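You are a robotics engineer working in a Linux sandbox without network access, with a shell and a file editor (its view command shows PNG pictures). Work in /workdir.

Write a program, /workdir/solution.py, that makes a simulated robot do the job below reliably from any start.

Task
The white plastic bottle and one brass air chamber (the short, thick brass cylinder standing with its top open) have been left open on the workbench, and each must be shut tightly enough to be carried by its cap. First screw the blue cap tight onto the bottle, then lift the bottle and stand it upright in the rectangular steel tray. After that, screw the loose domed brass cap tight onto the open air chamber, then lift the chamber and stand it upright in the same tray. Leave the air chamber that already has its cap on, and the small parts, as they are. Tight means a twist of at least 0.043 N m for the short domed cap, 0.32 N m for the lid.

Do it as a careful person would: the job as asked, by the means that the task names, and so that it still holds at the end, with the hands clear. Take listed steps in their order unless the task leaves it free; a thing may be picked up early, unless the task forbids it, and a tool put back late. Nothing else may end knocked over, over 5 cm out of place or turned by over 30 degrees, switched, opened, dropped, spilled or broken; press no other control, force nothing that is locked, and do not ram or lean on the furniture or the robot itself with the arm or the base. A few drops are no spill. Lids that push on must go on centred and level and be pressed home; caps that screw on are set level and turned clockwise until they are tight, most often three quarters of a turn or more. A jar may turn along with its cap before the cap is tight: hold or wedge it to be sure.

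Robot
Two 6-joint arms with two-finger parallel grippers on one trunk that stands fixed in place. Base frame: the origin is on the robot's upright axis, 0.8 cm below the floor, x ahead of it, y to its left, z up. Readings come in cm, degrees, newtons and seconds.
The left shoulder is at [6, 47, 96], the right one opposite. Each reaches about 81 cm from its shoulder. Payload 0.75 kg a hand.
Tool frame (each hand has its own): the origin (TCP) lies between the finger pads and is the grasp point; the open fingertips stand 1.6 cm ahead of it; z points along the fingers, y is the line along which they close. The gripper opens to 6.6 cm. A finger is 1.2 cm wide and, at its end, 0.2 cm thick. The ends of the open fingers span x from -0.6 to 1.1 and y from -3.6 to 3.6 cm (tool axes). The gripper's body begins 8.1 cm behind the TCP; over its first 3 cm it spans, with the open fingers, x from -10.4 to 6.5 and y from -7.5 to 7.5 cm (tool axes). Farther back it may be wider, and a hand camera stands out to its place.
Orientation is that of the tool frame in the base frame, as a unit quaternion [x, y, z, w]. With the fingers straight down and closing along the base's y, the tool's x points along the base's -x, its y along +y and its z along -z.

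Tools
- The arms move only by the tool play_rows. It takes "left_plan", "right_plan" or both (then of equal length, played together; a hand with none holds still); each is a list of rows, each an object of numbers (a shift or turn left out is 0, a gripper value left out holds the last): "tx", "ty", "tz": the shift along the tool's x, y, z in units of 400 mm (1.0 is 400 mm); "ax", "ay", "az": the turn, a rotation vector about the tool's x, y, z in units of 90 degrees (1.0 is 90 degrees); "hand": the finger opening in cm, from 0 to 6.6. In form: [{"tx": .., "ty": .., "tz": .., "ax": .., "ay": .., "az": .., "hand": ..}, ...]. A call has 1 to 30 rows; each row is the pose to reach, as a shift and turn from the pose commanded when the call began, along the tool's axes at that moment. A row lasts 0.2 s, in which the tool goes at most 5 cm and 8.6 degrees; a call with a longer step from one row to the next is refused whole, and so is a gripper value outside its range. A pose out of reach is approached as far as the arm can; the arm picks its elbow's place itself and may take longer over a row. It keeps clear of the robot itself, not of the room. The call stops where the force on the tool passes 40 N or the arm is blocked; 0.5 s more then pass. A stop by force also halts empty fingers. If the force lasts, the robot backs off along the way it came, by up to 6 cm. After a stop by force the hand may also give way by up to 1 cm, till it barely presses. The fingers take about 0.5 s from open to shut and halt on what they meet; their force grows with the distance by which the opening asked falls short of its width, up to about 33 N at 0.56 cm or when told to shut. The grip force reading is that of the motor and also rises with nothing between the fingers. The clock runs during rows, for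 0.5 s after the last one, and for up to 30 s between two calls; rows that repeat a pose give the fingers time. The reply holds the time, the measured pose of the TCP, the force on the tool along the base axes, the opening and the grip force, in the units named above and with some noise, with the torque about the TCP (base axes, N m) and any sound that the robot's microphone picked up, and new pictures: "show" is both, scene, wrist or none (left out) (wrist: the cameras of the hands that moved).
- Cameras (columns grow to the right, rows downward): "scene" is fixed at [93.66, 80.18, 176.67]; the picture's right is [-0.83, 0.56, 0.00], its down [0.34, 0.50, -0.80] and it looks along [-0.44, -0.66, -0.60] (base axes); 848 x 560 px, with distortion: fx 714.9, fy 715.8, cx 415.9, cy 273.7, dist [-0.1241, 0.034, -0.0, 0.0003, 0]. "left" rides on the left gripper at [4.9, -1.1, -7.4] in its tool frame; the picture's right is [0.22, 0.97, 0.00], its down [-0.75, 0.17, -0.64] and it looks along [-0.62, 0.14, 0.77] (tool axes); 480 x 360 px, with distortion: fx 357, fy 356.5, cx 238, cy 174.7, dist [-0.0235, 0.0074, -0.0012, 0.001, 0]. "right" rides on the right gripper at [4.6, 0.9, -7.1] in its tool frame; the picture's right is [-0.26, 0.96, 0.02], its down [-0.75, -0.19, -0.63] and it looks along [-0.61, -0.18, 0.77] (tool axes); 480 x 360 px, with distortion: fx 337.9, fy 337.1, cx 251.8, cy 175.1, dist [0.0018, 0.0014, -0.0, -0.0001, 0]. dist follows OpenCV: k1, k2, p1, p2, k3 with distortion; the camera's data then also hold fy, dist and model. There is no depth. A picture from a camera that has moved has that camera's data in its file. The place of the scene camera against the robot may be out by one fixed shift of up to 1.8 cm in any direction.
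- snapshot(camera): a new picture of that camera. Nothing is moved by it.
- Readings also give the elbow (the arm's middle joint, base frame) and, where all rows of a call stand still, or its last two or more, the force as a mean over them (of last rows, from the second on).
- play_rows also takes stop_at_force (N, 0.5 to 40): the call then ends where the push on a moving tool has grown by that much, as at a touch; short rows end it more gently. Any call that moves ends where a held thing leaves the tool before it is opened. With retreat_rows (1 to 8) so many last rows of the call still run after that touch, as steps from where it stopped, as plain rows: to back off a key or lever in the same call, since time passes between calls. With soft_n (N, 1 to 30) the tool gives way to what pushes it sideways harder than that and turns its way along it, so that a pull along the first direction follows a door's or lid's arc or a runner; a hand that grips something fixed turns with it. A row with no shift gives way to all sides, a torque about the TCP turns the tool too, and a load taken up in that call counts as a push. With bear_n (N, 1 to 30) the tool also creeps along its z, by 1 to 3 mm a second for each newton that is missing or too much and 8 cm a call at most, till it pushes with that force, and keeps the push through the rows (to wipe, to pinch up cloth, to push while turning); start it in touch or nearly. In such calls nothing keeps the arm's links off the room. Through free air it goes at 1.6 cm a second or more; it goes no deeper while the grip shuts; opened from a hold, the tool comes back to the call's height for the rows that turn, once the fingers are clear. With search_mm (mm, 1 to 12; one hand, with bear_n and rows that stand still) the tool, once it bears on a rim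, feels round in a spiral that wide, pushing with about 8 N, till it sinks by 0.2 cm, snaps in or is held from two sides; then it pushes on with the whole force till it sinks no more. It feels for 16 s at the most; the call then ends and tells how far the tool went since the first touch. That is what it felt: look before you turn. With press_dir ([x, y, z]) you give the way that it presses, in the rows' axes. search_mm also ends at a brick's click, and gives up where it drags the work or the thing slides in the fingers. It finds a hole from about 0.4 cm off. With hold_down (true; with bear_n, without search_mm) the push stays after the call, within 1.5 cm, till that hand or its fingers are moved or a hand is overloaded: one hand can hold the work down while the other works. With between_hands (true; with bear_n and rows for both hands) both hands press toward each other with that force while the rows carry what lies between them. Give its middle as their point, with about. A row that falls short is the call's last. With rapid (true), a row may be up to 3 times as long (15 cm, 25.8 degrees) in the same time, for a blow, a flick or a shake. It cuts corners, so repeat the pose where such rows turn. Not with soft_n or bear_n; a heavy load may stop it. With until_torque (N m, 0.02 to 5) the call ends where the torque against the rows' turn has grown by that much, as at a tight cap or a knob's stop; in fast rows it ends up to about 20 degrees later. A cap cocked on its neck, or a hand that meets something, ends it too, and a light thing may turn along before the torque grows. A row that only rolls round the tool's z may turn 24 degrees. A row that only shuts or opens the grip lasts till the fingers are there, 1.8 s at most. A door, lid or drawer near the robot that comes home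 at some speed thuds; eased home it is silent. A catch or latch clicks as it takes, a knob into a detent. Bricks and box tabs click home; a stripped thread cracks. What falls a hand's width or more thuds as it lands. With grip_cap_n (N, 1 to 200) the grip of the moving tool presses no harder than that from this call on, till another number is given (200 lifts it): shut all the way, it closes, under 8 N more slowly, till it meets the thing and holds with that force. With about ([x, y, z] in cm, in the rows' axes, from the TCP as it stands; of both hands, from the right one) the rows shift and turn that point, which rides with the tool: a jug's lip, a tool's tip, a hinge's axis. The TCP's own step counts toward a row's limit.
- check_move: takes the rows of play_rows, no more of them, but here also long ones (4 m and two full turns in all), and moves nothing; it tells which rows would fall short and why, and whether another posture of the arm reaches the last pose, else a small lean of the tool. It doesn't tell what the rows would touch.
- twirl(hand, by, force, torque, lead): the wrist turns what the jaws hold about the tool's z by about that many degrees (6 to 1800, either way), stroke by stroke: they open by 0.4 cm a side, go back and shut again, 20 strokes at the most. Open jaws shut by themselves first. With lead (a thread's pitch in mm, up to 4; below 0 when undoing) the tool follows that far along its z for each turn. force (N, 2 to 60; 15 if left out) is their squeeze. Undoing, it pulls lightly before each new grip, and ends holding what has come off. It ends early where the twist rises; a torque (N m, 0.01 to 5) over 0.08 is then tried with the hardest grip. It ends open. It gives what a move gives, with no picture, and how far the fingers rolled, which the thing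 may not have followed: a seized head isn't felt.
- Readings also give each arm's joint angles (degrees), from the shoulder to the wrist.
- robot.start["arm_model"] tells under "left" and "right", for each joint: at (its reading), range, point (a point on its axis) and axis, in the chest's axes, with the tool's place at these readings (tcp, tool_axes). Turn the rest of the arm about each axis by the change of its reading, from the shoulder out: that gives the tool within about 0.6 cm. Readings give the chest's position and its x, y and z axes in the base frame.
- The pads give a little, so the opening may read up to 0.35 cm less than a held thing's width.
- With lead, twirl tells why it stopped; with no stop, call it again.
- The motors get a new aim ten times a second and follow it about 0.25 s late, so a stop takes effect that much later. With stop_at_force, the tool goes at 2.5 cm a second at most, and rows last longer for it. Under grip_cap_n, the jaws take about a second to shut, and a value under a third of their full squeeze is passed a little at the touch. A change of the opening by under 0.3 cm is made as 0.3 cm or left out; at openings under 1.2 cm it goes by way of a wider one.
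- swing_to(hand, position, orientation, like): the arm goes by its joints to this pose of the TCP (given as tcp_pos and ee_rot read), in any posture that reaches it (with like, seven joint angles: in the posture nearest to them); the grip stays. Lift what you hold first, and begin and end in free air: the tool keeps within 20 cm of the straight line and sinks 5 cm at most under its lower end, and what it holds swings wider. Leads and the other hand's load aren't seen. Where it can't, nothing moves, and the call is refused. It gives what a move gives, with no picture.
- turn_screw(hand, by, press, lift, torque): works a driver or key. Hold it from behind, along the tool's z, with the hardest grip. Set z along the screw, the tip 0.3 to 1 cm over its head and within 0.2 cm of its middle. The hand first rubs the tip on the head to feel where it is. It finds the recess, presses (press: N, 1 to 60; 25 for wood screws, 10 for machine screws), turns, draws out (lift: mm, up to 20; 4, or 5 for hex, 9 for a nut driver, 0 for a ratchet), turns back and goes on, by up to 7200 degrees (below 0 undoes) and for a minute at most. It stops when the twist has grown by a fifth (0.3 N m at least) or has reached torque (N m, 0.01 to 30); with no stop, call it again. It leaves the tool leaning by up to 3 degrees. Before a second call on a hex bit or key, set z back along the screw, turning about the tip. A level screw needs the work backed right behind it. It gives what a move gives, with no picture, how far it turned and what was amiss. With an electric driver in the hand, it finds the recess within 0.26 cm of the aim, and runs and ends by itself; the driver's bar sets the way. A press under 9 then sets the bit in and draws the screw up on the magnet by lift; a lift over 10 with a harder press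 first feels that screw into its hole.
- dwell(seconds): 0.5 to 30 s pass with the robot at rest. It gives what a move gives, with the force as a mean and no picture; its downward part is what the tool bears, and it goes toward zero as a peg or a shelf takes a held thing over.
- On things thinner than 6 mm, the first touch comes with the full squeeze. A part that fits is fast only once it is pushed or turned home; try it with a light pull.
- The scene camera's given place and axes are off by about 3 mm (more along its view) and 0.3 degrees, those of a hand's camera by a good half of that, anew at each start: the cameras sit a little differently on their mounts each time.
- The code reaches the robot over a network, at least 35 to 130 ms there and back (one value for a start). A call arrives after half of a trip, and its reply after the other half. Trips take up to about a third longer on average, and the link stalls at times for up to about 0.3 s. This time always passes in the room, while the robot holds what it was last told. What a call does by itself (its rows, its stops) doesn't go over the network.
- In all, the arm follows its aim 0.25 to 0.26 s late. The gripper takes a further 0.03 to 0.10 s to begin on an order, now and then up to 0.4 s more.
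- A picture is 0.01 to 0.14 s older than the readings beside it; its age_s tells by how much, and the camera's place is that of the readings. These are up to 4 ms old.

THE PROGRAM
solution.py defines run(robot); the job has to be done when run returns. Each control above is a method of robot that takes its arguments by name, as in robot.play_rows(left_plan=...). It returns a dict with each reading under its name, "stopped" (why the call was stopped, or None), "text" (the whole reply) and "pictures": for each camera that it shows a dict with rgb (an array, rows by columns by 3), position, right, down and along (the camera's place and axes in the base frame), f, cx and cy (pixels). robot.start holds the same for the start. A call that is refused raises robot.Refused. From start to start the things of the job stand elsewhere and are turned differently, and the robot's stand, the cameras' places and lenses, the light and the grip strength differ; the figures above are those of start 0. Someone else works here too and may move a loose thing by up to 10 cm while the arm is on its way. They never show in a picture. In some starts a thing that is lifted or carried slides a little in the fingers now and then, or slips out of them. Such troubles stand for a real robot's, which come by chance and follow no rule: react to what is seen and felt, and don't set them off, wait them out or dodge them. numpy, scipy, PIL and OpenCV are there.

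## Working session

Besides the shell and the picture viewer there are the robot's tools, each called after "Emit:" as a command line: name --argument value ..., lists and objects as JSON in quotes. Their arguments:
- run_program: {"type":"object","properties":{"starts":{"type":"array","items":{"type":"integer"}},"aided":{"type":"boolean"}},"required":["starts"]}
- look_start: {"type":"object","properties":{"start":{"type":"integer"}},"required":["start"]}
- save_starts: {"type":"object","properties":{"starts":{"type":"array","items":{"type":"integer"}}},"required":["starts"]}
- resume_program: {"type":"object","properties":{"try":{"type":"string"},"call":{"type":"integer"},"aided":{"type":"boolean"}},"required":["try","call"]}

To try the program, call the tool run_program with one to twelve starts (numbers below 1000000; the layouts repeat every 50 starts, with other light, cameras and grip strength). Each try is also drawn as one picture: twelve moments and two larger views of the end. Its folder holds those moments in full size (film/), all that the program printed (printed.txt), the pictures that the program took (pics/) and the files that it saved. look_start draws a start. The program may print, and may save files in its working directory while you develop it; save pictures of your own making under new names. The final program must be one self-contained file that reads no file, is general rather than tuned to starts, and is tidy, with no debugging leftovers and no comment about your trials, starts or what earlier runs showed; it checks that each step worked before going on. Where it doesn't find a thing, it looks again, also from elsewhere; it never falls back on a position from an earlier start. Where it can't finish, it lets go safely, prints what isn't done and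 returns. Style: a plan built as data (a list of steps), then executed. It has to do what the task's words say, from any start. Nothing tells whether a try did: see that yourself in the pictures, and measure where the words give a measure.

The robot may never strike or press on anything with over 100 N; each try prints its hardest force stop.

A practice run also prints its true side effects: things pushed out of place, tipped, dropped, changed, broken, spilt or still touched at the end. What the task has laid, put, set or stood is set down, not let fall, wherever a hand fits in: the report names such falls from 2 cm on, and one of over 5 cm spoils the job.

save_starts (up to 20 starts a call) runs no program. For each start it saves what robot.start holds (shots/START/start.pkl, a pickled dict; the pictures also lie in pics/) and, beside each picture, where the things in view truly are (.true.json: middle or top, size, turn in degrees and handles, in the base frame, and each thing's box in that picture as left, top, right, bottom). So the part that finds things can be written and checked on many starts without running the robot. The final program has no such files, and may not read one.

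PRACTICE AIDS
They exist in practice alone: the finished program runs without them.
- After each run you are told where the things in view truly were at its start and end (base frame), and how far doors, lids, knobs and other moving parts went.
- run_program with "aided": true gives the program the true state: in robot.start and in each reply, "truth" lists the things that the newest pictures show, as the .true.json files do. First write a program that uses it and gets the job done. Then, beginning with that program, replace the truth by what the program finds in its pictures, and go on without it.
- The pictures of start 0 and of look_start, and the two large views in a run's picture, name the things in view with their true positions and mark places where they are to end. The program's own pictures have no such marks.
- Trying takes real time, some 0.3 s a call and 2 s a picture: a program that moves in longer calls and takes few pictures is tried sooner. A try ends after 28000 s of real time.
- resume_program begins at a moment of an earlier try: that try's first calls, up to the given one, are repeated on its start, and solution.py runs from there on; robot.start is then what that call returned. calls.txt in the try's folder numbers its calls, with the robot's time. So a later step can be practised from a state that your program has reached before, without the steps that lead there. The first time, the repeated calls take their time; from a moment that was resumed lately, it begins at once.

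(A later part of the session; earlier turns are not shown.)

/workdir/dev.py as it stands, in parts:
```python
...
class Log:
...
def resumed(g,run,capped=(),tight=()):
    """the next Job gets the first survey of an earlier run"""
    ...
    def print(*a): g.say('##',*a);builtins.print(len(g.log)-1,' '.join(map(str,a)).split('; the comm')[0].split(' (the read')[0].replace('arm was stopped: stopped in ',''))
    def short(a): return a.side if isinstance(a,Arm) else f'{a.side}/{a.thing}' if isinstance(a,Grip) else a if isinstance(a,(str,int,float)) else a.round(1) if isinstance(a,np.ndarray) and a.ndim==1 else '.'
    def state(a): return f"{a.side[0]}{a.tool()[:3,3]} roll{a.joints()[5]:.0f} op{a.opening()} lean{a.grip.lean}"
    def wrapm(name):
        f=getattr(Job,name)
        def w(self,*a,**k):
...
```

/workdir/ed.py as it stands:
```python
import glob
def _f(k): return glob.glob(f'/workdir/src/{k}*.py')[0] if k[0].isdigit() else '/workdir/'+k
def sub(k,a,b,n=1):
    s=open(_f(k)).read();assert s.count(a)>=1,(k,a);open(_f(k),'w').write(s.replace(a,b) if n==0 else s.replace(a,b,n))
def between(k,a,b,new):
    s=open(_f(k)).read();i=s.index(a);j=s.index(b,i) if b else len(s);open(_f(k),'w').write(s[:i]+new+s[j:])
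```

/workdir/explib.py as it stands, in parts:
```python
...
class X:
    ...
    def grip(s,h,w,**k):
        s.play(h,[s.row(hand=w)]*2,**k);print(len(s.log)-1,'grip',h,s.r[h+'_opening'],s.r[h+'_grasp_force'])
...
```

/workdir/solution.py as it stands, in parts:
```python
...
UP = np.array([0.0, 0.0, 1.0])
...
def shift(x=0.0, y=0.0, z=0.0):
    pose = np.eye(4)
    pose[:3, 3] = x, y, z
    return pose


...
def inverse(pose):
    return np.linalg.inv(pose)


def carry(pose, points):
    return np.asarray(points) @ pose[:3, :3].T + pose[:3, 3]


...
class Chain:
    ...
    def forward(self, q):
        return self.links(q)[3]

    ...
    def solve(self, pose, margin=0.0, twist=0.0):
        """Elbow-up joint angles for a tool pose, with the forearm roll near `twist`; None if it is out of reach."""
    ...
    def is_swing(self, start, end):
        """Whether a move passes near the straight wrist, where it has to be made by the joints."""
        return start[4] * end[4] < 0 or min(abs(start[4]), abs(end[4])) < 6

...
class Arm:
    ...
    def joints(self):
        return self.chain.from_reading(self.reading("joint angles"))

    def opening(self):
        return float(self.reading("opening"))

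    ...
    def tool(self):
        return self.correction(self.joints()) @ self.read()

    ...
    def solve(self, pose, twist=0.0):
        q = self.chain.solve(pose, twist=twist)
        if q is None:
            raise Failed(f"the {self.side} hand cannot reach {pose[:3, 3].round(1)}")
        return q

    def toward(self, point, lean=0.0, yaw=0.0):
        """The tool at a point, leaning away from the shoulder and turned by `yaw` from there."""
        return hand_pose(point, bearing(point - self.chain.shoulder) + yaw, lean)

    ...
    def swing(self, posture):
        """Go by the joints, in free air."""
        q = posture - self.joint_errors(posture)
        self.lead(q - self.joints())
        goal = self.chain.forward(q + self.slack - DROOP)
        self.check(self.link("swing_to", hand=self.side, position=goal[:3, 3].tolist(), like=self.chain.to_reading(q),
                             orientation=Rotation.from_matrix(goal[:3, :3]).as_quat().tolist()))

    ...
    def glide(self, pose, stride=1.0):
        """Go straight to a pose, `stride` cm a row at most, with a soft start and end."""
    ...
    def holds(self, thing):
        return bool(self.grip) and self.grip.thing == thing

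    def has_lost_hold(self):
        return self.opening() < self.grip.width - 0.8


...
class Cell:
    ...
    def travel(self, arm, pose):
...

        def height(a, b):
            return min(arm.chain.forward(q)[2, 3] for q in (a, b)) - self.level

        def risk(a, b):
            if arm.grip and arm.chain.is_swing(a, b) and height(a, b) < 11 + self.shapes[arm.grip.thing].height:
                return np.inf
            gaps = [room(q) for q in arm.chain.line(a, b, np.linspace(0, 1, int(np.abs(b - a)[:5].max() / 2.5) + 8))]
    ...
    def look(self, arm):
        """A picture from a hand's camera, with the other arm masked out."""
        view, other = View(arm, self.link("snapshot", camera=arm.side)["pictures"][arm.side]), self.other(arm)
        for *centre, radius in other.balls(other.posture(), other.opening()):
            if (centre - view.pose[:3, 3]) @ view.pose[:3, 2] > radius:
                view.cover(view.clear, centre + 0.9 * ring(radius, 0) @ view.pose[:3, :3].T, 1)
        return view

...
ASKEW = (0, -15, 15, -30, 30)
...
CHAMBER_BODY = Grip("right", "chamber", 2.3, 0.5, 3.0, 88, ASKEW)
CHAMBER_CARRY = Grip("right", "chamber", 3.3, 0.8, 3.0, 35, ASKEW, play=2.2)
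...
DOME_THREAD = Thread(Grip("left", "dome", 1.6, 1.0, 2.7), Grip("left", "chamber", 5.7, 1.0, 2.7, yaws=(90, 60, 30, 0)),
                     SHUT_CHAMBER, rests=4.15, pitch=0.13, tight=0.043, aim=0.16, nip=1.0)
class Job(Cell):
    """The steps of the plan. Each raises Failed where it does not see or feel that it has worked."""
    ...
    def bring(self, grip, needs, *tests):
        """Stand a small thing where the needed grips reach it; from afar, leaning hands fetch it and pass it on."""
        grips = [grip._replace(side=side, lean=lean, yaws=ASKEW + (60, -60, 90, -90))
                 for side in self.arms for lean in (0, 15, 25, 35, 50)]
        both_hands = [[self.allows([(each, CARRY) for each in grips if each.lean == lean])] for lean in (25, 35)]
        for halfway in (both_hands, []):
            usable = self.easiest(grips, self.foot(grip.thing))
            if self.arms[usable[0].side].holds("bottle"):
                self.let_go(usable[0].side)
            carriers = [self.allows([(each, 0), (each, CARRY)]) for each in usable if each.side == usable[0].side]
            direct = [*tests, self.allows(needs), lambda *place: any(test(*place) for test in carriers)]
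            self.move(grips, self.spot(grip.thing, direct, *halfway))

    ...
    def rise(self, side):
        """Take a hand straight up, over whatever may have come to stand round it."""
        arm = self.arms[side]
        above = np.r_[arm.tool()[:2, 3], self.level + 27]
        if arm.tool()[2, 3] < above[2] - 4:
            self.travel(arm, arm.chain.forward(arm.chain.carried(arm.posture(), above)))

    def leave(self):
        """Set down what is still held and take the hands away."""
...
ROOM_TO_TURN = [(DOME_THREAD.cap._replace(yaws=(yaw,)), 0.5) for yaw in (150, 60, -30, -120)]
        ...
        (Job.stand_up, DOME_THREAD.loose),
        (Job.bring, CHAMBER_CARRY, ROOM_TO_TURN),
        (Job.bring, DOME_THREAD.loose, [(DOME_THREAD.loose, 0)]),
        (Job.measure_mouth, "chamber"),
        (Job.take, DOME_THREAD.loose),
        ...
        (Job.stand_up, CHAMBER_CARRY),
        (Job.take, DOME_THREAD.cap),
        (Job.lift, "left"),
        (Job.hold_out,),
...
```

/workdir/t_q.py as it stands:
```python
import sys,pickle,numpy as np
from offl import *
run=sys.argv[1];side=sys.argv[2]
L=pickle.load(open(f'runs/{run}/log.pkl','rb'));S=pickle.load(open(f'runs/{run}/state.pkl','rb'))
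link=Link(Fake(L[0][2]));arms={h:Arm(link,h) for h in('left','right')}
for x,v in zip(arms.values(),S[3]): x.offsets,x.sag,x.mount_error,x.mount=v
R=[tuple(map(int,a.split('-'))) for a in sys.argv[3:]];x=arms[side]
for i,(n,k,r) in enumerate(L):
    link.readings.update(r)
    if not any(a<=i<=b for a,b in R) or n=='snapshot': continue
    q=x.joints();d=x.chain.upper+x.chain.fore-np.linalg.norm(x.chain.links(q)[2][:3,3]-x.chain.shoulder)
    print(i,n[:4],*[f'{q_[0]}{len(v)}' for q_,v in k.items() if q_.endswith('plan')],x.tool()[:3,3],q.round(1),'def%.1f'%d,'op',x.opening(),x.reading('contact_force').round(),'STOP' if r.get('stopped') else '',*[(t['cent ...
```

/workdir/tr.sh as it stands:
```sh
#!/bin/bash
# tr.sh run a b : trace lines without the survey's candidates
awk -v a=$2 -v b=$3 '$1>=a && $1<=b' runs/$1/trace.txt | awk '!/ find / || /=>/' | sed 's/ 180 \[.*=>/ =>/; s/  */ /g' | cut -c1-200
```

Emit:
run_program --starts '[7,9]' --aided true

```text
start 7: the program ran to its end; ended at 661 s after 403 calls; force stops 0; side effects: none; picture: runs/038_start7/film.png
truly, at the start (base frame, cm): bottle of cleaning concentrate middle [47.6, -3.2, 96.2], turned -30.0 degrees; parts tray top [39.5, -24.9, 88.2], turned 67.0 degrees; air chamber middle [50.9, 15.6, 89.9], turned -97.0 degrees; lid middle [38.9, 8.2, 88.6], turned -93.0 degrees; short domed cap middle [42.6, 23.0, 89.8], turned -93.0 degrees; steel parts tray middle [39.5, -24.9, 88.9], turned 67.0 degrees; threaded pipe nipple middle [55.6, 7.1, 88.4], turned -79.0 degrees; threaded pipe nipple middle [56.1, 5.9, 88.4], turned -80.0 degrees; threaded pipe nipple middle [56.6, 4.7, 88.4], turned -80.0 degrees; threaded pipe nipple middle [56.9, 3.3, 88.4], turned -83.0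 degrees; threaded pipe nipple middle [56.9, 2.0, 88.4], turned -84.0 degrees; knurled ring nut middle [57.6, -7.9, 88.2], turned -133.0 degrees; threaded pipe nipple middle [57.4, 0.8, 88.4], turned -82.0 degrees; threaded pipe nipple middle [57.7, -1.8, 88.4], turned -82.0 degrees; threaded pipe nipple middle [57.5, -0.5, 88.4], turned -83.0 degrees; threaded pipe nipple middle [58.3, -3.0, 88.4], turned -83.0 degrees
truly, at the end (base frame, cm): bottle of cleaning concentrate middle [41.4, -21.6, 96.6], turned -42.0 degrees; parts tray top [39.5, -24.9, 88.2], turned 67.0 degrees; air chamber middle [36.4, -28.3, 90.3], turned 86.0 degrees; short domed cap middle [36.4, -28.3, 93.9], turned -122.0 degrees; lid middle [41.4, -21.6, 104.5], turned 116.0 degrees; steel parts tray middle [39.5, -24.9, 88.9], turned 67.0 degrees; parts scale tare button middle [35.2, 67.9, 89.7], slid to -0.0 (shut 0.0, open 0.2); clamp ram middle [58.3, -45.8, 104.8], slid to 0.0 (shut 0.0, open 3.2); clamp lever middle [60.4, -43.7, 108.8], turned to 0.0 degrees (shut 0.0, open 90.0); hand pump middle [56.8, -55.8, 100.1], slid to -0.0 (shut 0.0, open 4.0); sealing pad middle [58.3, -45.8, 98.1], slid to -0.0 (shut 0.0, open 1.3); vent button middle [56.0, -51.2, 91.0], slid to -0.0 (shut 0.0, open 0.4)
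truly, parts that move: parts scale tare button slides from 0 (shut) to 2 (open) mm: -0 at the start, -0 to -0 on the way, -0 at the end; cleaner timer turns from 0 (shut) to 270 (open) degrees: 0 at the start, 0 to 0 on the way, 0 at the end; vent button slides from 0 (shut) to 4 (open) mm: -0 at the start, -0 to -0 on the way, -0 at the end; sealing pad slides from 0 (shut) to 13 (open) mm: -0 at the start, -0 to -0 on the way, -0 at the end; clamp ram slides from 0 (shut) to 32 (open) mm: 0 at the start, 0 to 0 on the way, 0 at the end; clamp lever turns from 0 (shut) to 90 (open) degrees: 0 at the start, 0 to 0 on the way, 0 at the end; hand pump slides from 0 (shut) to 40 (open) mm: -0 at the start, -0 to -0 on the way, -0 at the end
131 capped bottle: tight at 0.64 N m
269 injected
270 while taking the hands away: the right hand has no clear way to [33.3 -2.9 92. ]
359 capped air chamber: tight at 0.24 N m

start 9: the program ran to its end; ended at 853 s after 504 calls; force stops 0; side effects: none; picture: runs/038_start9/film.png
truly, at the start (base frame, cm): bottle of cleaning concentrate middle [46.4, 2.5, 95.7], turned 143.0 degrees; parts tray top [40.6, -15.8, 87.7], turned 53.0 degrees; air chamber middle [47.7, 24.4, 89.4], turned -105.0 degrees; lid middle [38.6, 12.2, 88.1], turned -92.0 degrees; steel parts tray middle [40.6, -15.8, 88.4], turned 53.0 degrees; short domed cap middle [42.2, 27.1, 89.3], turned -92.0 degrees; threaded pipe nipple middle [55.4, 11.3, 87.9], turned -79.0 degrees; knurled ring nut middle [56.7, -5.3, 87.7], turned -127.0 degrees; threaded pipe nipple middle [55.8, 10.1, 87.9], turned -79.0 degrees; threaded pipe nipple middle [56.4, 8.9, 87.9], turned -79.0 degrees; threaded pipe nipple middle [56.6, 7.5,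 87.9], turned -83.0 degrees; threaded pipe nipple middle [56.6, 6.2, 87.9], turned -83.0 degrees; threaded pipe nipple middle [57.5, 2.4, 87.9], turned -82.0 degrees; threaded pipe nipple middle [58.2, 1.2, 87.9], turned -82.0 degrees; threaded pipe nipple middle [57.3, 3.7, 87.9], turned -83.0 degrees; threaded pipe nipple middle [57.2, 5.0, 87.9], turned -82.0 degrees
truly, at the end (base frame, cm): bottle of cleaning concentrate middle [43.2, -13.7, 96.1], turned 118.0 degrees; air chamber middle [33.6, -30.5, 89.4], turned -111.0 degrees; short domed cap middle [33.6, -30.5, 93.0], turned 164.0 degrees; lid middle [43.2, -13.7, 104.0], turned 98.0 degrees; clamp ram middle [58.4, -41.6, 104.3], slid to 0.0 (shut 0.0, open 3.2); clamp lever middle [60.5, -39.5, 108.3], turned to 0.0 degrees (shut 0.0, open 90.0); hand pump middle [56.9, -51.6, 99.6], slid to -0.0 (shut 0.0, open 4.0); sealing pad middle [58.4, -41.6, 97.6], slid to -0.0 (shut 0.0, open 1.3); parts scale tare button middle [34.5, 72.0, 89.2], slid to -0.0 (shut 0.0, open 0.2); steel parts tray middle [40.6, -15.8, 88.4], turned 53.0 degrees; vent button middle [56.1, -47.0, 90.5], slid to -0.0 (shut 0.0, open 0.4); lid of the wax tin middle [51.6, -60.4, 89.2], turned -92.0 degrees; tin of wax middle [51.6, -60.4, 88.4], turned -92.0 degrees
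truly, parts that move: parts scale tare button slides from 0 (shut) to 2 (open) mm: -0 at the start, -0 to -0 on the way, -0 at the end; cleaner timer turns from 0 (shut) to 270 (open) degrees: 0 at the start, 0 to 0 on the way, 0 at the end; clamp lever turns from 0 (shut) to 90 (open) degrees: 0 at the start, 0 to 0 on the way, 0 at the end; clamp ram slides from 0 (shut) to 32 (open) mm: 0 at the start, 0 to 0 on the way, 0 at the end; hand pump slides from 0 (shut) to 40 (open) mm: -0 at the start, -0 to -0 on the way, -0 at the end; sealing pad slides from 0 (shut) to 13 (open) mm: -0 at the start, -0 to -0 on the way, -0 at the end; vent button slides from 0 (shut) to 4 (open) mm: -0 at the start, -0 to -0 on the way, -0 at the end
140 capped bottle: tight at 0.60 N m
255 injected
256 while taking the hands away: the right hand has no clear way to [33.3 -2.8 91.8]
404 no hand has room to grip the capped air chamber
454 no hand has room to grip the capped air chamber
504 no hand has room to grip the capped air chamber
504 not done: screw the domed cap tight; stand the air chamber in the tray
```

```bash
cd /workdir && python - <<'E'
from ed import *
sub('70','''        def height(a, b):
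            return min(arm.chain.forward(q)[2, 3] for q in (a, b)) - self.level

        def risk(a, b):
            if arm.grip and arm.chain.is_swing(a, b) and height(a, b) < 11 + self.shapes[arm.grip.thing].height:
''','''        def height(*postures):
            return min(arm.chain.forward(q)[2, 3] for q in postures) - self.level

        def risk(a, b):
            if arm.grip and arm.chain.is_swing(a, b) and height(b) < 11:
''')
sub('80','''        grips = [grip._replace(side=side, lean=lean, yaws=ASKEW + (60''','''        if self.left.holds(grip.thing):
            return
        grips = [grip._replace(side=side, lean=lean, yaws=ASKEW + (60''')
sub('90','''        (Job.take, DOME_THREAD.cap),
''','''        (Job.bring, CHAMBER_CARRY, ROOM_TO_TURN),
        (Job.take, DOME_THREAD.cap),
''')
E
cp inj.py inj_drop.py; cat > inj.py <<'E'
def inject(g):
    resumed(g,'038_start9',['bottle','chamber'],['bottle'])
    j=Job(g);a=j.right;a.grip=CHAMBER_BODY;a.held=inverse(a.tool())@shift(*carry(a.tool(),.5*UP)-2.3*UP);j.poses['bottle']=shift(43,-13.8,j.level+.4)
    j.leave()
E
cat src/*.py dev.py inj.py > solution.py
```

```text
(no output)
```

Emit:
resume_program --try "038_start9" --call 255 --aided true

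```text
start 9: the program ran to its end; ended at 674 s after 141 calls; force stops 0; side effects: none; picture: runs/039_start9/film.png
truly, at the start (base frame, cm): bottle of cleaning concentrate middle [46.4, 2.5, 95.7], turned 143.0 degrees; parts tray top [40.6, -15.8, 87.7], turned 53.0 degrees; air chamber middle [47.7, 24.4, 89.4], turned -105.0 degrees; lid middle [38.6, 12.2, 88.1], turned -92.0 degrees; steel parts tray middle [40.6, -15.8, 88.4], turned 53.0 degrees; short domed cap middle [42.2, 27.1, 89.3], turned -92.0 degrees; threaded pipe nipple middle [55.4, 11.3, 87.9], turned -79.0 degrees; knurled ring nut middle [56.7, -5.3, 87.7], turned -127.0 degrees; threaded pipe nipple middle [55.8, 10.1, 87.9], turned -79.0 degrees; threaded pipe nipple middle [56.4, 8.9, 87.9], turned -79.0 degrees; threaded pipe nipple middle [56.6, 7.5, 87.9], turned -83.0 degrees; threaded pipe nipple middle [56.6, 6.2, 87.9], turned -83.0 degrees; threaded pipe nipple middle [57.5, 2.4, 87.9], turned -82.0 degrees; threaded pipe nipple middle [58.2, 1.2, 87.9], turned -82.0 degrees; threaded pipe nipple middle [57.3, 3.7, 87.9], turned -83.0 degrees; threaded pipe nipple middle [57.2, 5.0, 87.9], turned -82.0 degrees
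truly, at the end (base frame, cm): bottle of cleaning concentrate middle [43.2, -13.7, 96.1], turned 118.0 degrees; parts tray top [40.6, -15.8, 87.7], turned 53.0 degrees; air chamber middle [36.0, -18.8, 89.8], turned 48.0 degrees; short domed cap middle [36.0, -18.8, 93.4], turned -150.0 degrees; lid middle [43.2, -13.7, 104.0], turned 98.0 degrees; clamp ram middle [58.4, -41.6, 104.3], slid to 0.0 (shut 0.0, open 3.2); clamp lever middle [60.5, -39.5, 108.3], turned to 0.0 degrees (shut 0.0, open 90.0); hand pump middle [56.9, -51.6, 99.6], slid to -0.0 (shut 0.0, open 4.0); sealing pad middle [58.4, -41.6, 97.6], slid to -0.0 (shut 0.0, open 1.3); parts scale tare button middle [34.5, 72.0, 89.2], slid to -0.0 (shut 0.0, open 0.2); steel parts tray middle [40.6, -15.8, 88.4], turned 53.0 degrees; vent button middle [56.1, -47.0, 90.5], slid to -0.0 (shut 0.0, open 0.4); lid of the wax tin middle [51.6, -60.4, 89.2], turned -92.0 degrees; tin of wax middle [51.6, -60.4, 88.4], turned -92.0 degrees
truly, parts that move: parts scale tare button slides from 0 (shut) to 2 (open) mm: -0 at the start, -0 to -0 on the way, -0 at the end; cleaner timer turns from 0 (shut) to 270 (open) degrees: 0 at the start, 0 to 0 on the way, 0 at the end; clamp lever turns from 0 (shut) to 90 (open) degrees: 0 at the start, 0 to 0 on the way, 0 at the end; hand pump slides from 0 (shut) to 40 (open) mm: -0 at the start, -0 to -0 on the way, -0 at the end; vent button slides from 0 (shut) to 4 (open) mm: -0 at the start, -0 to -0 on the way, -0 at the end; clamp ram slides from 0 (shut) to 32 (open) mm: 0 at the start, 0 to 0 on the way, 0 at the end; sealing pad slides from 0 (shut) to 13 (open) mm: -0 at the start, -0 to -0 on the way, -0 at the end
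2 while taking the hands away: swing_to was refused: it found no way there; nothing moved
94 capped air chamber: tight at 0.18 N m
```

```bash
cd /workdir && cat > inj.py <<'E'
def inject(g):
    global _run
    resumed(g,'038_start9',['bottle','chamber'],['bottle'])
    j=Job(g);a=j.right;a.grip=CHAMBER_BODY;a.held=inverse(a.tool())@shift(*carry(a.tool(),.5*UP)-2.3*UP);j.poses['bottle']=shift(43,-13.8,j.level+.4)
    j.look(a);_run=lambda g:0
    print(j.left.tool()[:3,3],a.joints())
    for park in (0,1):
      if park: j.rise('left');j.park('left')
      for up in (0,1.5,1.5,1.5,1.5)[:1+4*park]:
        if up: a.glide(shift(z=up)@a.tool())
        for h in (8,11,14,17,20,24):
            try: a.swing(a.solve(a.toward(np.r_[35,5,j.level+h],20,0)));print('ok',park,up,h,a.tool()[:3,3]-j.level*UP,a.opening());return
            except Failed as f: pass
        print('no',park,a.tool()[2,3]-j.level,a.joints())
E
cat src/*.py dev.py inj.py > solution.py
```

```text
(no output)
```

Emit:
resume_program --try "038_start9" --call 255

```text
start 9: the program ran to its end; ended at 461 s after 8 calls; force stops 0; side effects: chamber tipped; chamber is still touched; picture: runs/040_start9/film.png
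truly, at the start (base frame, cm): bottle of cleaning concentrate middle [46.4, 2.5, 95.7], turned 143.0 degrees; parts tray top [40.6, -15.8, 87.7], turned 53.0 degrees; air chamber middle [47.7, 24.4, 89.4], turned -105.0 degrees; lid middle [38.6, 12.2, 88.1], turned -92.0 degrees; steel parts tray middle [40.6, -15.8, 88.4], turned 53.0 degrees; short domed cap middle [42.2, 27.1, 89.3], turned -92.0 degrees; threaded pipe nipple middle [55.4, 11.3, 87.9], turned -79.0 degrees; knurled ring nut middle [56.7, -5.3, 87.7], turned -127.0 degrees; threaded pipe nipple middle [55.8, 10.1, 87.9], turned -79.0 degrees; threaded pipe nipple middle [56.4, 8.9, 87.9], turned -79.0 degrees; threaded pipe nipple middle [56.6, 7.5, 87.9], turned -83.0 degrees; threaded pipe nipple middle [56.6, 6.2, 87.9], turned -83.0 degrees; threaded pipe nipple middle [57.5, 2.4, 87.9], turned -82.0 degrees; threaded pipe nipple middle [58.2, 1.2, 87.9], turned -82.0 degrees; threaded pipe nipple middle [57.3, 3.7, 87.9], turned -83.0 degrees; threaded pipe nipple middle [57.2, 5.0, 87.9], turned -82.0 degrees
truly, at the end (base frame, cm): bottle of cleaning concentrate middle [43.2, -13.7, 96.1], turned 118.0 degrees; air chamber middle [35.2, 5.3, 93.7], turned 75.0 degrees; short domed cap middle [36.8, 8.2, 95.1], turned -24.0 degrees; threaded pipe nipple middle [55.4, 11.3, 87.9], turned -79.0 degrees; threaded pipe nipple middle [55.8, 10.1, 87.9], turned -79.0 degrees; threaded pipe nipple middle [56.6, 6.2, 87.9], turned -83.0 degrees; threaded pipe nipple middle [56.4, 8.9, 87.9], turned -79.0 degrees; threaded pipe nipple middle [56.6, 7.5, 87.9], turned -83.0 degrees; steel parts tray middle [40.6, -15.8, 88.4], turned 53.0 degrees; threaded pipe nipple middle [57.2, 5.0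, 87.9], turned -82.0 degrees; lid middle [43.2, -13.7, 104.0], turned 98.0 degrees; threaded pipe nipple middle [57.3, 3.7, 87.9], turned -83.0 degrees; threaded pipe nipple middle [57.5, 2.4, 87.9], turned -82.0 degrees; threaded pipe nipple middle [58.2, 1.2, 87.9], turned -82.0 degrees; knurled ring nut middle [56.7, -5.3, 87.7], turned -127.0 degrees; threaded pipe nipple middle [59.6, 12.8, 87.9], turned -75.0 degrees
1 [ 38.04  10.07 105.37] [ 60.2  38.8  95.1   0.6 -43.1  -2. ]
1 no 0 7.165178712430446 [ 60.2  38.8  95.1   0.6 -43.1  -2. ]
4 ok 1 0 8 [35.    5.02  6.95] 2.92
```

```bash
cd /workdir && cp src_v3/70_cell.py src/70_cell.py && python - <<'E'
from ed import *
between('80','    def leave(self):',None,'''    def leave(self):
        """Set down what is still held and take the hands away; a hand that bears nothing goes first."""
        def load(arm):
            return 0 if not arm.grip or arm.has_lost_hold() else 1 if arm.grip == CHAMBER_BODY else 2

        for arm in sorted(self.arms.values(), key=load):
            for step in ([self.put_away, self.let_go] if arm.grip else []) + [self.rise, self.park]:
                try:
                    step(arm.side)
                except Failed as failure:
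                    print(f"while taking the hands away: {failure}")


''')
E
cat src/*.py dev.py inj_drop.py > solution.py
```

```text
(no output)
```

Emit:
run_program --starts '[7,9,10]' --aided true

```text
start 7: the program ran to its end; ended at 1399 s after 821 calls; force stops 2, the hardest at 40 N; side effects: none; picture: runs/041_start7/film.png
truly, at the start (base frame, cm): bottle of cleaning concentrate middle [47.6, -3.2, 96.2], turned -30.0 degrees; parts tray top [39.5, -24.9, 88.2], turned 67.0 degrees; air chamber middle [50.9, 15.6, 89.9], turned -97.0 degrees; lid middle [38.9, 8.2, 88.6], turned -93.0 degrees; short domed cap middle [42.6, 23.0, 89.8], turned -93.0 degrees; steel parts tray middle [39.5, -24.9, 88.9], turned 67.0 degrees; threaded pipe nipple middle [55.6, 7.1, 88.4], turned -79.0 degrees; threaded pipe nipple middle [56.1, 5.9, 88.4], turned -80.0 degrees; threaded pipe nipple middle [56.6, 4.7, 88.4], turned -80.0 degrees; threaded pipe nipple middle [56.9, 3.3, 88.4], turned -83.0 degrees; threaded pipe nipple middle [56.9, 2.0, 88.4], turned -84.0 degrees; knurled ring nut middle [57.6, -7.9, 88.2], turned -133.0 degrees; threaded pipe nipple middle [57.4, 0.8, 88.4], turned -82.0 degrees; threaded pipe nipple middle [57.7, -1.8, 88.4], turned -82.0 degrees; threaded pipe nipple middle [57.5, -0.5, 88.4], turned -83.0 degrees; threaded pipe nipple middle [58.3, -3.0, 88.4], turned -83.0 degrees
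truly, at the end (base frame, cm): bottle of cleaning concentrate middle [41.3, -21.9, 96.6], turned -41.0 degrees; parts tray top [39.5, -24.9, 88.2], turned 67.0 degrees; air chamber middle [35.7, -28.1, 90.3], turned -54.0 degrees; short domed cap middle [35.7, -28.1, 93.9], turned 108.0 degrees; lid middle [41.3, -21.9, 104.6], turned 115.0 degrees; steel parts tray middle [39.5, -24.9, 88.9], turned 67.0 degrees; parts scale tare button middle [35.2, 67.9, 89.7], slid to -0.0 (shut 0.0, open 0.2); clamp ram middle [58.3, -45.8, 104.8], slid to 0.0 (shut 0.0, open 3.2); clamp lever middle [60.4, -43.7, 108.8], turned to 0.0 degrees (shut 0.0, open 90.0); hand pump middle [56.8, -55.8, 100.1], slid to -0.0 (shut 0.0, open 4.0); sealing pad middle [58.3, -45.8, 98.1], slid to -0.0 (shut 0.0, open 1.3); vent button middle [56.0, -51.2, 91.0], slid to -0.0 (shut 0.0, open 0.4)
truly, parts that move: parts scale tare button slides from 0 (shut) to 2 (open) mm: -0 at the start, -0 to -0 on the way, -0 at the end; cleaner timer turns from 0 (shut) to 270 (open) degrees: 0 at the start, 0 to 0 on the way, 0 at the end; vent button slides from 0 (shut) to 4 (open) mm: -0 at the start, -0 to -0 on the way, -0 at the end; sealing pad slides from 0 (shut) to 13 (open) mm: -0 at the start, -0 to -0 on the way, -0 at the end; clamp lever turns from 0 (shut) to 90 (open) degrees: 0 at the start, 0 to 0 on the way, 0 at the end; clamp ram slides from 0 (shut) to 32 (open) mm: 0 at the start, 0 to 0 on the way, 0 at the end; hand pump slides from 0 (shut) to 40 (open) mm: -0 at the start, -0 to -0 on the way, -0 at the end
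69 the right row 1 (right hand): the force on the tool passed its limit at 40 N
75 while taking the hands away: the right row 1 (right hand): the force on the tool passed its limit at 40 N
223 capped bottle: tight at 0.53 N m
258 the air chamber is not seen where it should be
407 injected
555 the capped air chamber is not seen where it should be
618 the left row 4 (left hand): the held thing left the tool
773 capped air chamber: tight at 0.22 N m

start 9: the program ran to its end; ended at 898 s after 530 calls; force stops 0; side effects: none; picture: runs/041_start9/film.png
truly, at the start (base frame, cm): bottle of cleaning concentrate middle [46.4, 2.5, 95.7], turned 143.0 degrees; parts tray top [40.6, -15.8, 87.7], turned 53.0 degrees; air chamber middle [47.7, 24.4, 89.4], turned -105.0 degrees; lid middle [38.6, 12.2, 88.1], turned -92.0 degrees; steel parts tray middle [40.6, -15.8, 88.4], turned 53.0 degrees; short domed cap middle [42.2, 27.1, 89.3], turned -92.0 degrees; threaded pipe nipple middle [55.4, 11.3, 87.9], turned -79.0 degrees; knurled ring nut middle [56.7, -5.3, 87.7], turned -127.0 degrees; threaded pipe nipple middle [55.8, 10.1, 87.9], turned -79.0 degrees; threaded pipe nipple middle [56.4, 8.9, 87.9], turned -79.0 degrees; threaded pipe nipple middle [56.6, 7.5, 87.9], turned -83.0 degrees; threaded pipe nipple middle [56.6, 6.2, 87.9], turned -83.0 degrees; threaded pipe nipple middle [57.5, 2.4, 87.9], turned -82.0 degrees; threaded pipe nipple middle [58.2, 1.2, 87.9], turned -82.0 degrees; threaded pipe nipple middle [57.3, 3.7, 87.9], turned -83.0 degrees; threaded pipe nipple middle [57.2, 5.0, 87.9], turned -82.0 degrees
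truly, at the end (base frame, cm): bottle of cleaning concentrate middle [43.0, -13.6, 96.1], turned 132.0 degrees; parts tray top [40.6, -15.8, 87.7], turned 53.0 degrees; air chamber middle [36.5, -18.0, 89.8], turned 19.0 degrees; short domed cap middle [36.5, -18.0, 93.4], turned 32.0 degrees; lid middle [43.0, -13.6, 104.0], turned 146.0 degrees; clamp ram middle [58.4, -41.6, 104.3], slid to 0.0 (shut 0.0, open 3.2); clamp lever middle [60.5, -39.5, 108.3], turned to 0.0 degrees (shut 0.0, open 90.0); hand pump middle [56.9, -51.6, 99.6], slid to -0.0 (shut 0.0, open 4.0); sealing pad middle [58.4, -41.6, 97.6], slid to -0.0 (shut 0.0, open 1.3); parts scale tare button middle [34.5, 72.0, 89.2], slid to -0.0 (shut 0.0, open 0.2); steel parts tray middle [40.6, -15.8, 88.4], turned 53.0 degrees; vent button middle [56.1, -47.0, 90.5], slid to -0.0 (shut 0.0, open 0.4); lid of the wax tin middle [51.6, -60.4, 89.2], turned -92.0 degrees; tin of wax middle [51.6, -60.4, 88.4], turned -92.0 degrees
truly, parts that move: parts scale tare button slides from 0 (shut) to 2 (open) mm: -0 at the start, -0 to -0 on the way, -0 at the end; cleaner timer turns from 0 (shut) to 270 (open) degrees: 0 at the start, 0 to 0 on the way, 0 at the end; clamp lever turns from 0 (shut) to 90 (open) degrees: 0 at the start, 0 to 0 on the way, 0 at the end; clamp ram slides from 0 (shut) to 32 (open) mm: 0 at the start, 0 to 0 on the way, 0 at the end; hand pump slides from 0 (shut) to 40 (open) mm: -0 at the start, -0 to -0 on the way, -0 at the end; sealing pad slides from 0 (shut) to 13 (open) mm: -0 at the start, -0 to -0 on the way, -0 at the end; vent button slides from 0 (shut) to 4 (open) mm: -0 at the start, -0 to -0 on the way, -0 at the end
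134 capped bottle: tight at 0.59 N m
198 the capped air chamber is not seen where it should be
262 the capped air chamber slid in the fingers
398 injected
484 capped air chamber: tight at 0.24 N m

start 10: the program ran to its end; ended at 981 s after 559 calls; force stops 0; side effects: chamber was dropped, not set down; picture: runs/041_start10/film.png
truly, at the start (base frame, cm): bottle of cleaning concentrate middle [42.6, -1.6, 95.4], turned -165.0 degrees; parts tray top [47.8, -29.9, 87.4], turned 111.0 degrees; air chamber middle [55.1, 15.1, 89.1], turned -8.0 degrees; lid middle [44.3, 7.8, 87.8], turned -86.0 degrees; short domed cap middle [46.3, 23.0, 89.0], turned -86.0 degrees; steel parts tray middle [47.8, -29.9, 88.1], turned 111.0 degrees; threaded pipe nipple middle [61.0, 8.7, 87.7], turned -73.0 degrees; threaded pipe nipple middle [61.6, 7.5, 87.7], turned -73.0 degrees; threaded pipe nipple middle [62.3, 6.4, 87.7], turned -73.0 degrees; threaded pipe nipple middle [62.7, 5.0, 87.7], turned -77.0 degrees; threaded pipe nipple middle [62.9, 3.7, 87.7], turned -77.0 degrees
truly, at the end (base frame, cm): bottle of cleaning concentrate middle [47.4, -26.8, 95.8], turned 168.0 degrees; parts tray top [47.8, -29.9, 87.4], turned 111.0 degrees; air chamber middle [37.4, 10.3, 89.1], turned 160.0 degrees; lid middle [47.4, -26.8, 103.8], turned 120.0 degrees; steel parts tray middle [47.8, -29.9, 88.1], turned 111.0 degrees; short domed cap middle [37.4, 10.3, 92.8], turned -31.0 degrees
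truly, parts that move: cleaner timer turns from 0 (shut) to 270 (open) degrees: 0 at the start, 0 to 0 on the way, 0 at the end; clamp ram slides from 0 (shut) to 32 (open) mm: 0 at the start, 0 to 0 on the way, 0 at the end; clamp lever turns from 0 (shut) to 90 (open) degrees: 0 at the start, 0 to 0 on the way, 0 at the end; sealing pad slides from 0 (shut) to 13 (open) mm: -0 at the start, -0 to -0 on the way, -0 at the end; vent button slides from 0 (shut) to 4 (open) mm: -0 at the start, -0 to -0 on the way, -0 at the end; hand pump slides from 0 (shut) to 40 (open) mm: -0 at the start, -0 to -0 on the way, -0 at the end; gauge needle turns from 0 (shut) to 275 (open) degrees: -0 at the start, -0 to -0 on the way, -0 at the end
121 capped bottle: tight at 0.65 N m
245 injected
301 the air chamber is not seen where it should be
392 not found: domed cap
445 the air chamber is not seen where it should be
501 the air chamber is not seen where it should be
557 the air chamber is not seen where it should be
559 not done: set the domed cap on the air chamber; screw the domed cap tight; stand the air chamber in the tray
```

```bash
cd /workdir; python t_q.py 041_start7 right 58-78 | cut -c1-200;  ./tr.sh 041_start7 50 80 | cut -c1-160; ./tr.sh 041_start10 240 395 | cut -c1-200
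```

```text
58 play r1 [46.12 -5.09 97.99] [ 45.2  22.8 113.1   1.  -38.8   0.7] def22.4 op 6.6 [-9. -9.  1.]  ([47.6, -3.2, 96.2], 0)
60 play r6 [48.02 -3.03 98.09] [ 45.3  26.5 106.1   1.3 -35.7   0.8] def19.6 op 6.6 [ -9. -11.   3.]  ([47.6, -3.2, 96.2], 0)
61 play r1 [48.07 -2.95 98.  ] [ 45.4  26.6 105.8   1.7 -35.1   0.2] def19.5 op 6.6 [-10. -11.   2.]  ([47.6, -3.2, 96.2], 0)
62 play r2 [48.07 -2.92 97.98] [ 45.5  26.6 105.8   1.7 -34.9   0.1] def19.5 op 6.01 [-10. -11.   2.]  ([47.7, -3.2, 96.2], 0)
63 play r4 [48.09 -2.93 98.93] [ 45.5  24.9 105.3   1.8 -31.5   0.3] def19.3 op 6.01 [  1.  -0. -14.]  ([47.6, -3.2, 97.2], 1)
64 play r1 [48.11 -2.79 99.69] [ 45.5  24.8 105.    1.4 -32.8   0.2] def19.2 op 6.09 [  0.   1. -11.]  ([47.7, -3.0, 97.8], 1)
65 play r2 [ 49.89  -3.25 102.15] [ 43.8  24.3 102.2   0.8 -32.2   2.2] def18.1 op 3.85 [-10.  -7.   6.]  ([49.3, -3.1, 96.4], 6)
66 play r1 [ 49.89  -3.31 102.18] [ 43.9  24.2 102.4   1.2 -32.4   1.5] def18.2 op 3.83 [ 6.  9. 14.]  ([49.3, -3.2, 96.4], 6)
67 play r1 [ 49.84  -3.3  102.18] [ 43.9  24.1 102.4   1.2 -32.    1.3] def18.2 op 3.83 [ 7. 12. 20.]  ([49.3, -3.2, 96.4], 6)
68 play r1 [ 49.74  -3.29 102.19] [ 44.   24.  102.5   1.  -31.8   1. ] def18.2 op 3.83 [10. 17. 26.]  ([49.2, -3.2, 96.4], 5)
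69 play r1 [ 49.65  -3.21 102.16] [ 44.1  24.  102.5   0.9 -31.9   1.1] def18.2 op 3.81 [-1.  0.  1.] STOP ([49.2, -3.1, 96.3], 5)
70 play r2 [ 49.64  -3.22 102.17] [ 44.2  24.  102.5   1.4 -31.9   0.7] def18.2 op 3.81 [-5. -6. 10.]  ([49.2, -3.1, 96.3], 5)
71 play r1 [ 49.6   -3.09 102.2 ] [ 44.2  24.  102.4   1.  -31.7   0.5] def18.2 op 3.81 [-11.  -9.  17.]  ([49.2, -3.1, 96.3], 4)
72 play r1 [ 49.69  -3.07 102.19] [ 44.2  24.  102.1   1.  -31.2   0.7] def18.1 op 3.78 [-13.  -8.  21.]  ([49.2, -3.1, 96.3], 5)
73 play r1 [ 49.72  -3.11 102.2 ] [ 44.1  24.  102.1   0.7 -31.2   1.1] def18.1 op 3.78 [-4. -0. 30.]  ([49.2, -3.1, 96.4], 5)
74 play r1 [ 49.59  -3.06 102.22] [ 44.3  24.  102.3   1.2 -31.5   0.1] def18.1 op 3.78 [ 3.  4. 38.]  ([49.1, -3.0, 96.3], 4)
75 play r1 [ 49.59  -3.09 102.18] [ 44.3  24.  102.4   1.6 -31.9   0.3] def18.2 op 3.78 [-1. -1. -0.] STOP ([49.2, -3.1, 96.3], 4)
76 play r2 [ 49.59  -3.08 102.18] [ 44.3  24.  102.4   1.6 -31.9   0.2] def18.2 op 6.6 [ 0. -0.  0.]  ([48.5, -2.8, 96.2], 0)
77 play r9 [ 49.66  -3.13 106.97] [ 44.3  19.4  99.8   2.  -25.3  -0.3] def17.2 op 6.6 [  1.   0. -10.]  ([48.5, -2.8, 96.2], 0)
78 play r9 [ 45.34  -7.29 106.66] [ 44.1  10.2 114.7   0.4 -31.    0.8] def23.1 op 6.6 [12. 11. -3.]  ([48.5, -2.8, 96.2], 0)
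52 find bottle 0 [48.1 -3. ] 0.90 556 [55.5 39.1] 0.52 19 => [48.1 -3. ] 0 | true [47.6, -3.2, 96.2] 0
52 find tray 0 [ 40.1 -24.8] 0.74 594 [61.5 41.2] 0.54 40 => [ 40.1 -24.8] 0 | true [39.5, -24.9, 88.9] 0
52 find air chamber 0 [51.3 15.7] 0.86 337 [ 73.6 -12.7] 0.42 1 => [51.3 15.7] 0 | true [50.9, 15.6, 89.9] 0
52 find blue cap 0 [39.3 8.2] 0.87 262 [ 74.6 -12.1] 0.44 0 => [39.3 8.2] 0 | true [38.9, 8.2, 88.6] 0
52 find domed cap 0 [42.9 23.1] 0.71 93 [ 73.7 -12.5] 0.62 37 => [42.9 23.1] 0 | true [42.6, 23.0, 89.8] 0
52 survey -> t60
55 see bottle 0.81 [47.92 -3.11 87.53] moved [-0.22 -0.15 -0.2 ] tilt 0.5 | true [47.6, -3.2, 96.2] -30.0 0
59 see bottle 0.78 [47.96 -2.96 87.67] moved [0.03 0.16 0.14] tilt 0.9 | true [47.6, -3.2, 96.2] -30.0 0
62 take right/bottle -> r[48.07 -2.92 97.98] roll0 op6.01 lean85 t94
64 lift right -> r[48.11 -2.79 99.69] roll0 op6.09 lean85 t96
69 ! stopped in row 1 (right hand): the force on the tool passed its limit at 40 N (the readings are from after the stop); the commanded pose is now the measure
69 ## the right arm was stopped: stopped in row 1 (right hand): the force on the tool passed its limit at 40 N (the readings are from after the stop); the comma
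75 ! stopped in row 1 (right hand): the force on the tool passed its limit at 40 N (the readings are from after the stop); the commanded pose is now the measure
75 ## while taking the hands away: the right arm was stopped: stopped in row 1 (right hand): the force on the tool passed its limit at 40 N (the readings are fr
78 let_go right -> t112
80 leave -> t117
240 carry_over left [38. 10. 86.9] -> l[38.16 10.05 95.67] roll-92 op2.52 lean0.0 t421
241 see capped air chamber 0.87 [38.2 10.28 88.93] moved [ 0.02 0.05 -0.05] tilt 2.8 | true [37.6, 10.3, 90.9] 161.0 2
242 carry_over left [38. 10. 86.9] 5.5 -> l[37.92 10.06 99.16] roll-92 op2.52 lean0.0 t422
243 see capped air chamber 0.87 [38. 10.15 92.46] moved [ 0.02 -0.05 0.04] tilt 2.2 | true [37.4, 10.2, 94.4] 161.0 1
245 let_go left -> t427
245 ## injected
247 leave -> t430
298 find capped bottle => [ 48.3 -27.2] 0 | true [47.4, -26.8, 95.8] 0
298 find tray 0 [ 48.4 -30.3] 0.57 142 [62.9 43.1] 0.51 31 => [ 48.4 -30.3] 0 | true [47.8, -29.9, 88.1] 0
298 find capped air chamber => [38.2 10.1] 0 | true [37.4, 10.3, 89.1] 0
298 see domed cap 0.65 [ 51.1 -24.7 88.44] moved [ 0. -0.02 -0.03] tilt 90.0
298 see domed cap 0.50 [ 50.3 -20.94 88.7 ] moved [0.65 0.05 0.23] tilt 89.9 => [ 50.4 -22.8] 90 | true [37.4, 10.3, 92.8] 0
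298 find air chamber => [38.3 10. ] 180 | true [37.4, 10.3, 89.1] 0
298 survey -> t487
301 see air chamber 0.47 [38.04 10.11 90.98] moved [-0.23 0.06 -0.24] tilt 179.7 | true [37.4, 10.3, 89.1] 160.0 0
301 ## the air chamber is not seen where it should be
303 leave -> t528
354 find capped bottle => [ 48.3 -27.2] 0 | true [47.4, -26.8, 95.8] 0
354 find tray 0 [ 48.4 -30.3] 0.59 173 [63.1 43.1] 0.54 43 => [ 48.4 -30.3] 0 | true [47.8, -29.9, 88.1] 0
354 find air chamber => [38.3 10. ] 180 | true [37.4, 10.3, 89.1] 0
354 find domed cap => - | true [37.4, 10.3, 92.8] 0
392 find capped bottle => [ 48.3 -27.2] 0 | true [47.4, -26.8, 95.8] 0
392 find tray 0 [ 48.2 -30.3] 0.55 209 [63. 43.] 0.43 -24 => [ 48.2 -30.3] 0 | true [47.8, -29.9, 88.1] 0
392 find air chamber => [38.2 10. ] 180 | true [37.4, 10.3, 89.1] 0
392 find domed cap => - | true [37.4, 10.3, 92.8] 0
392 ## not found: domed cap
```

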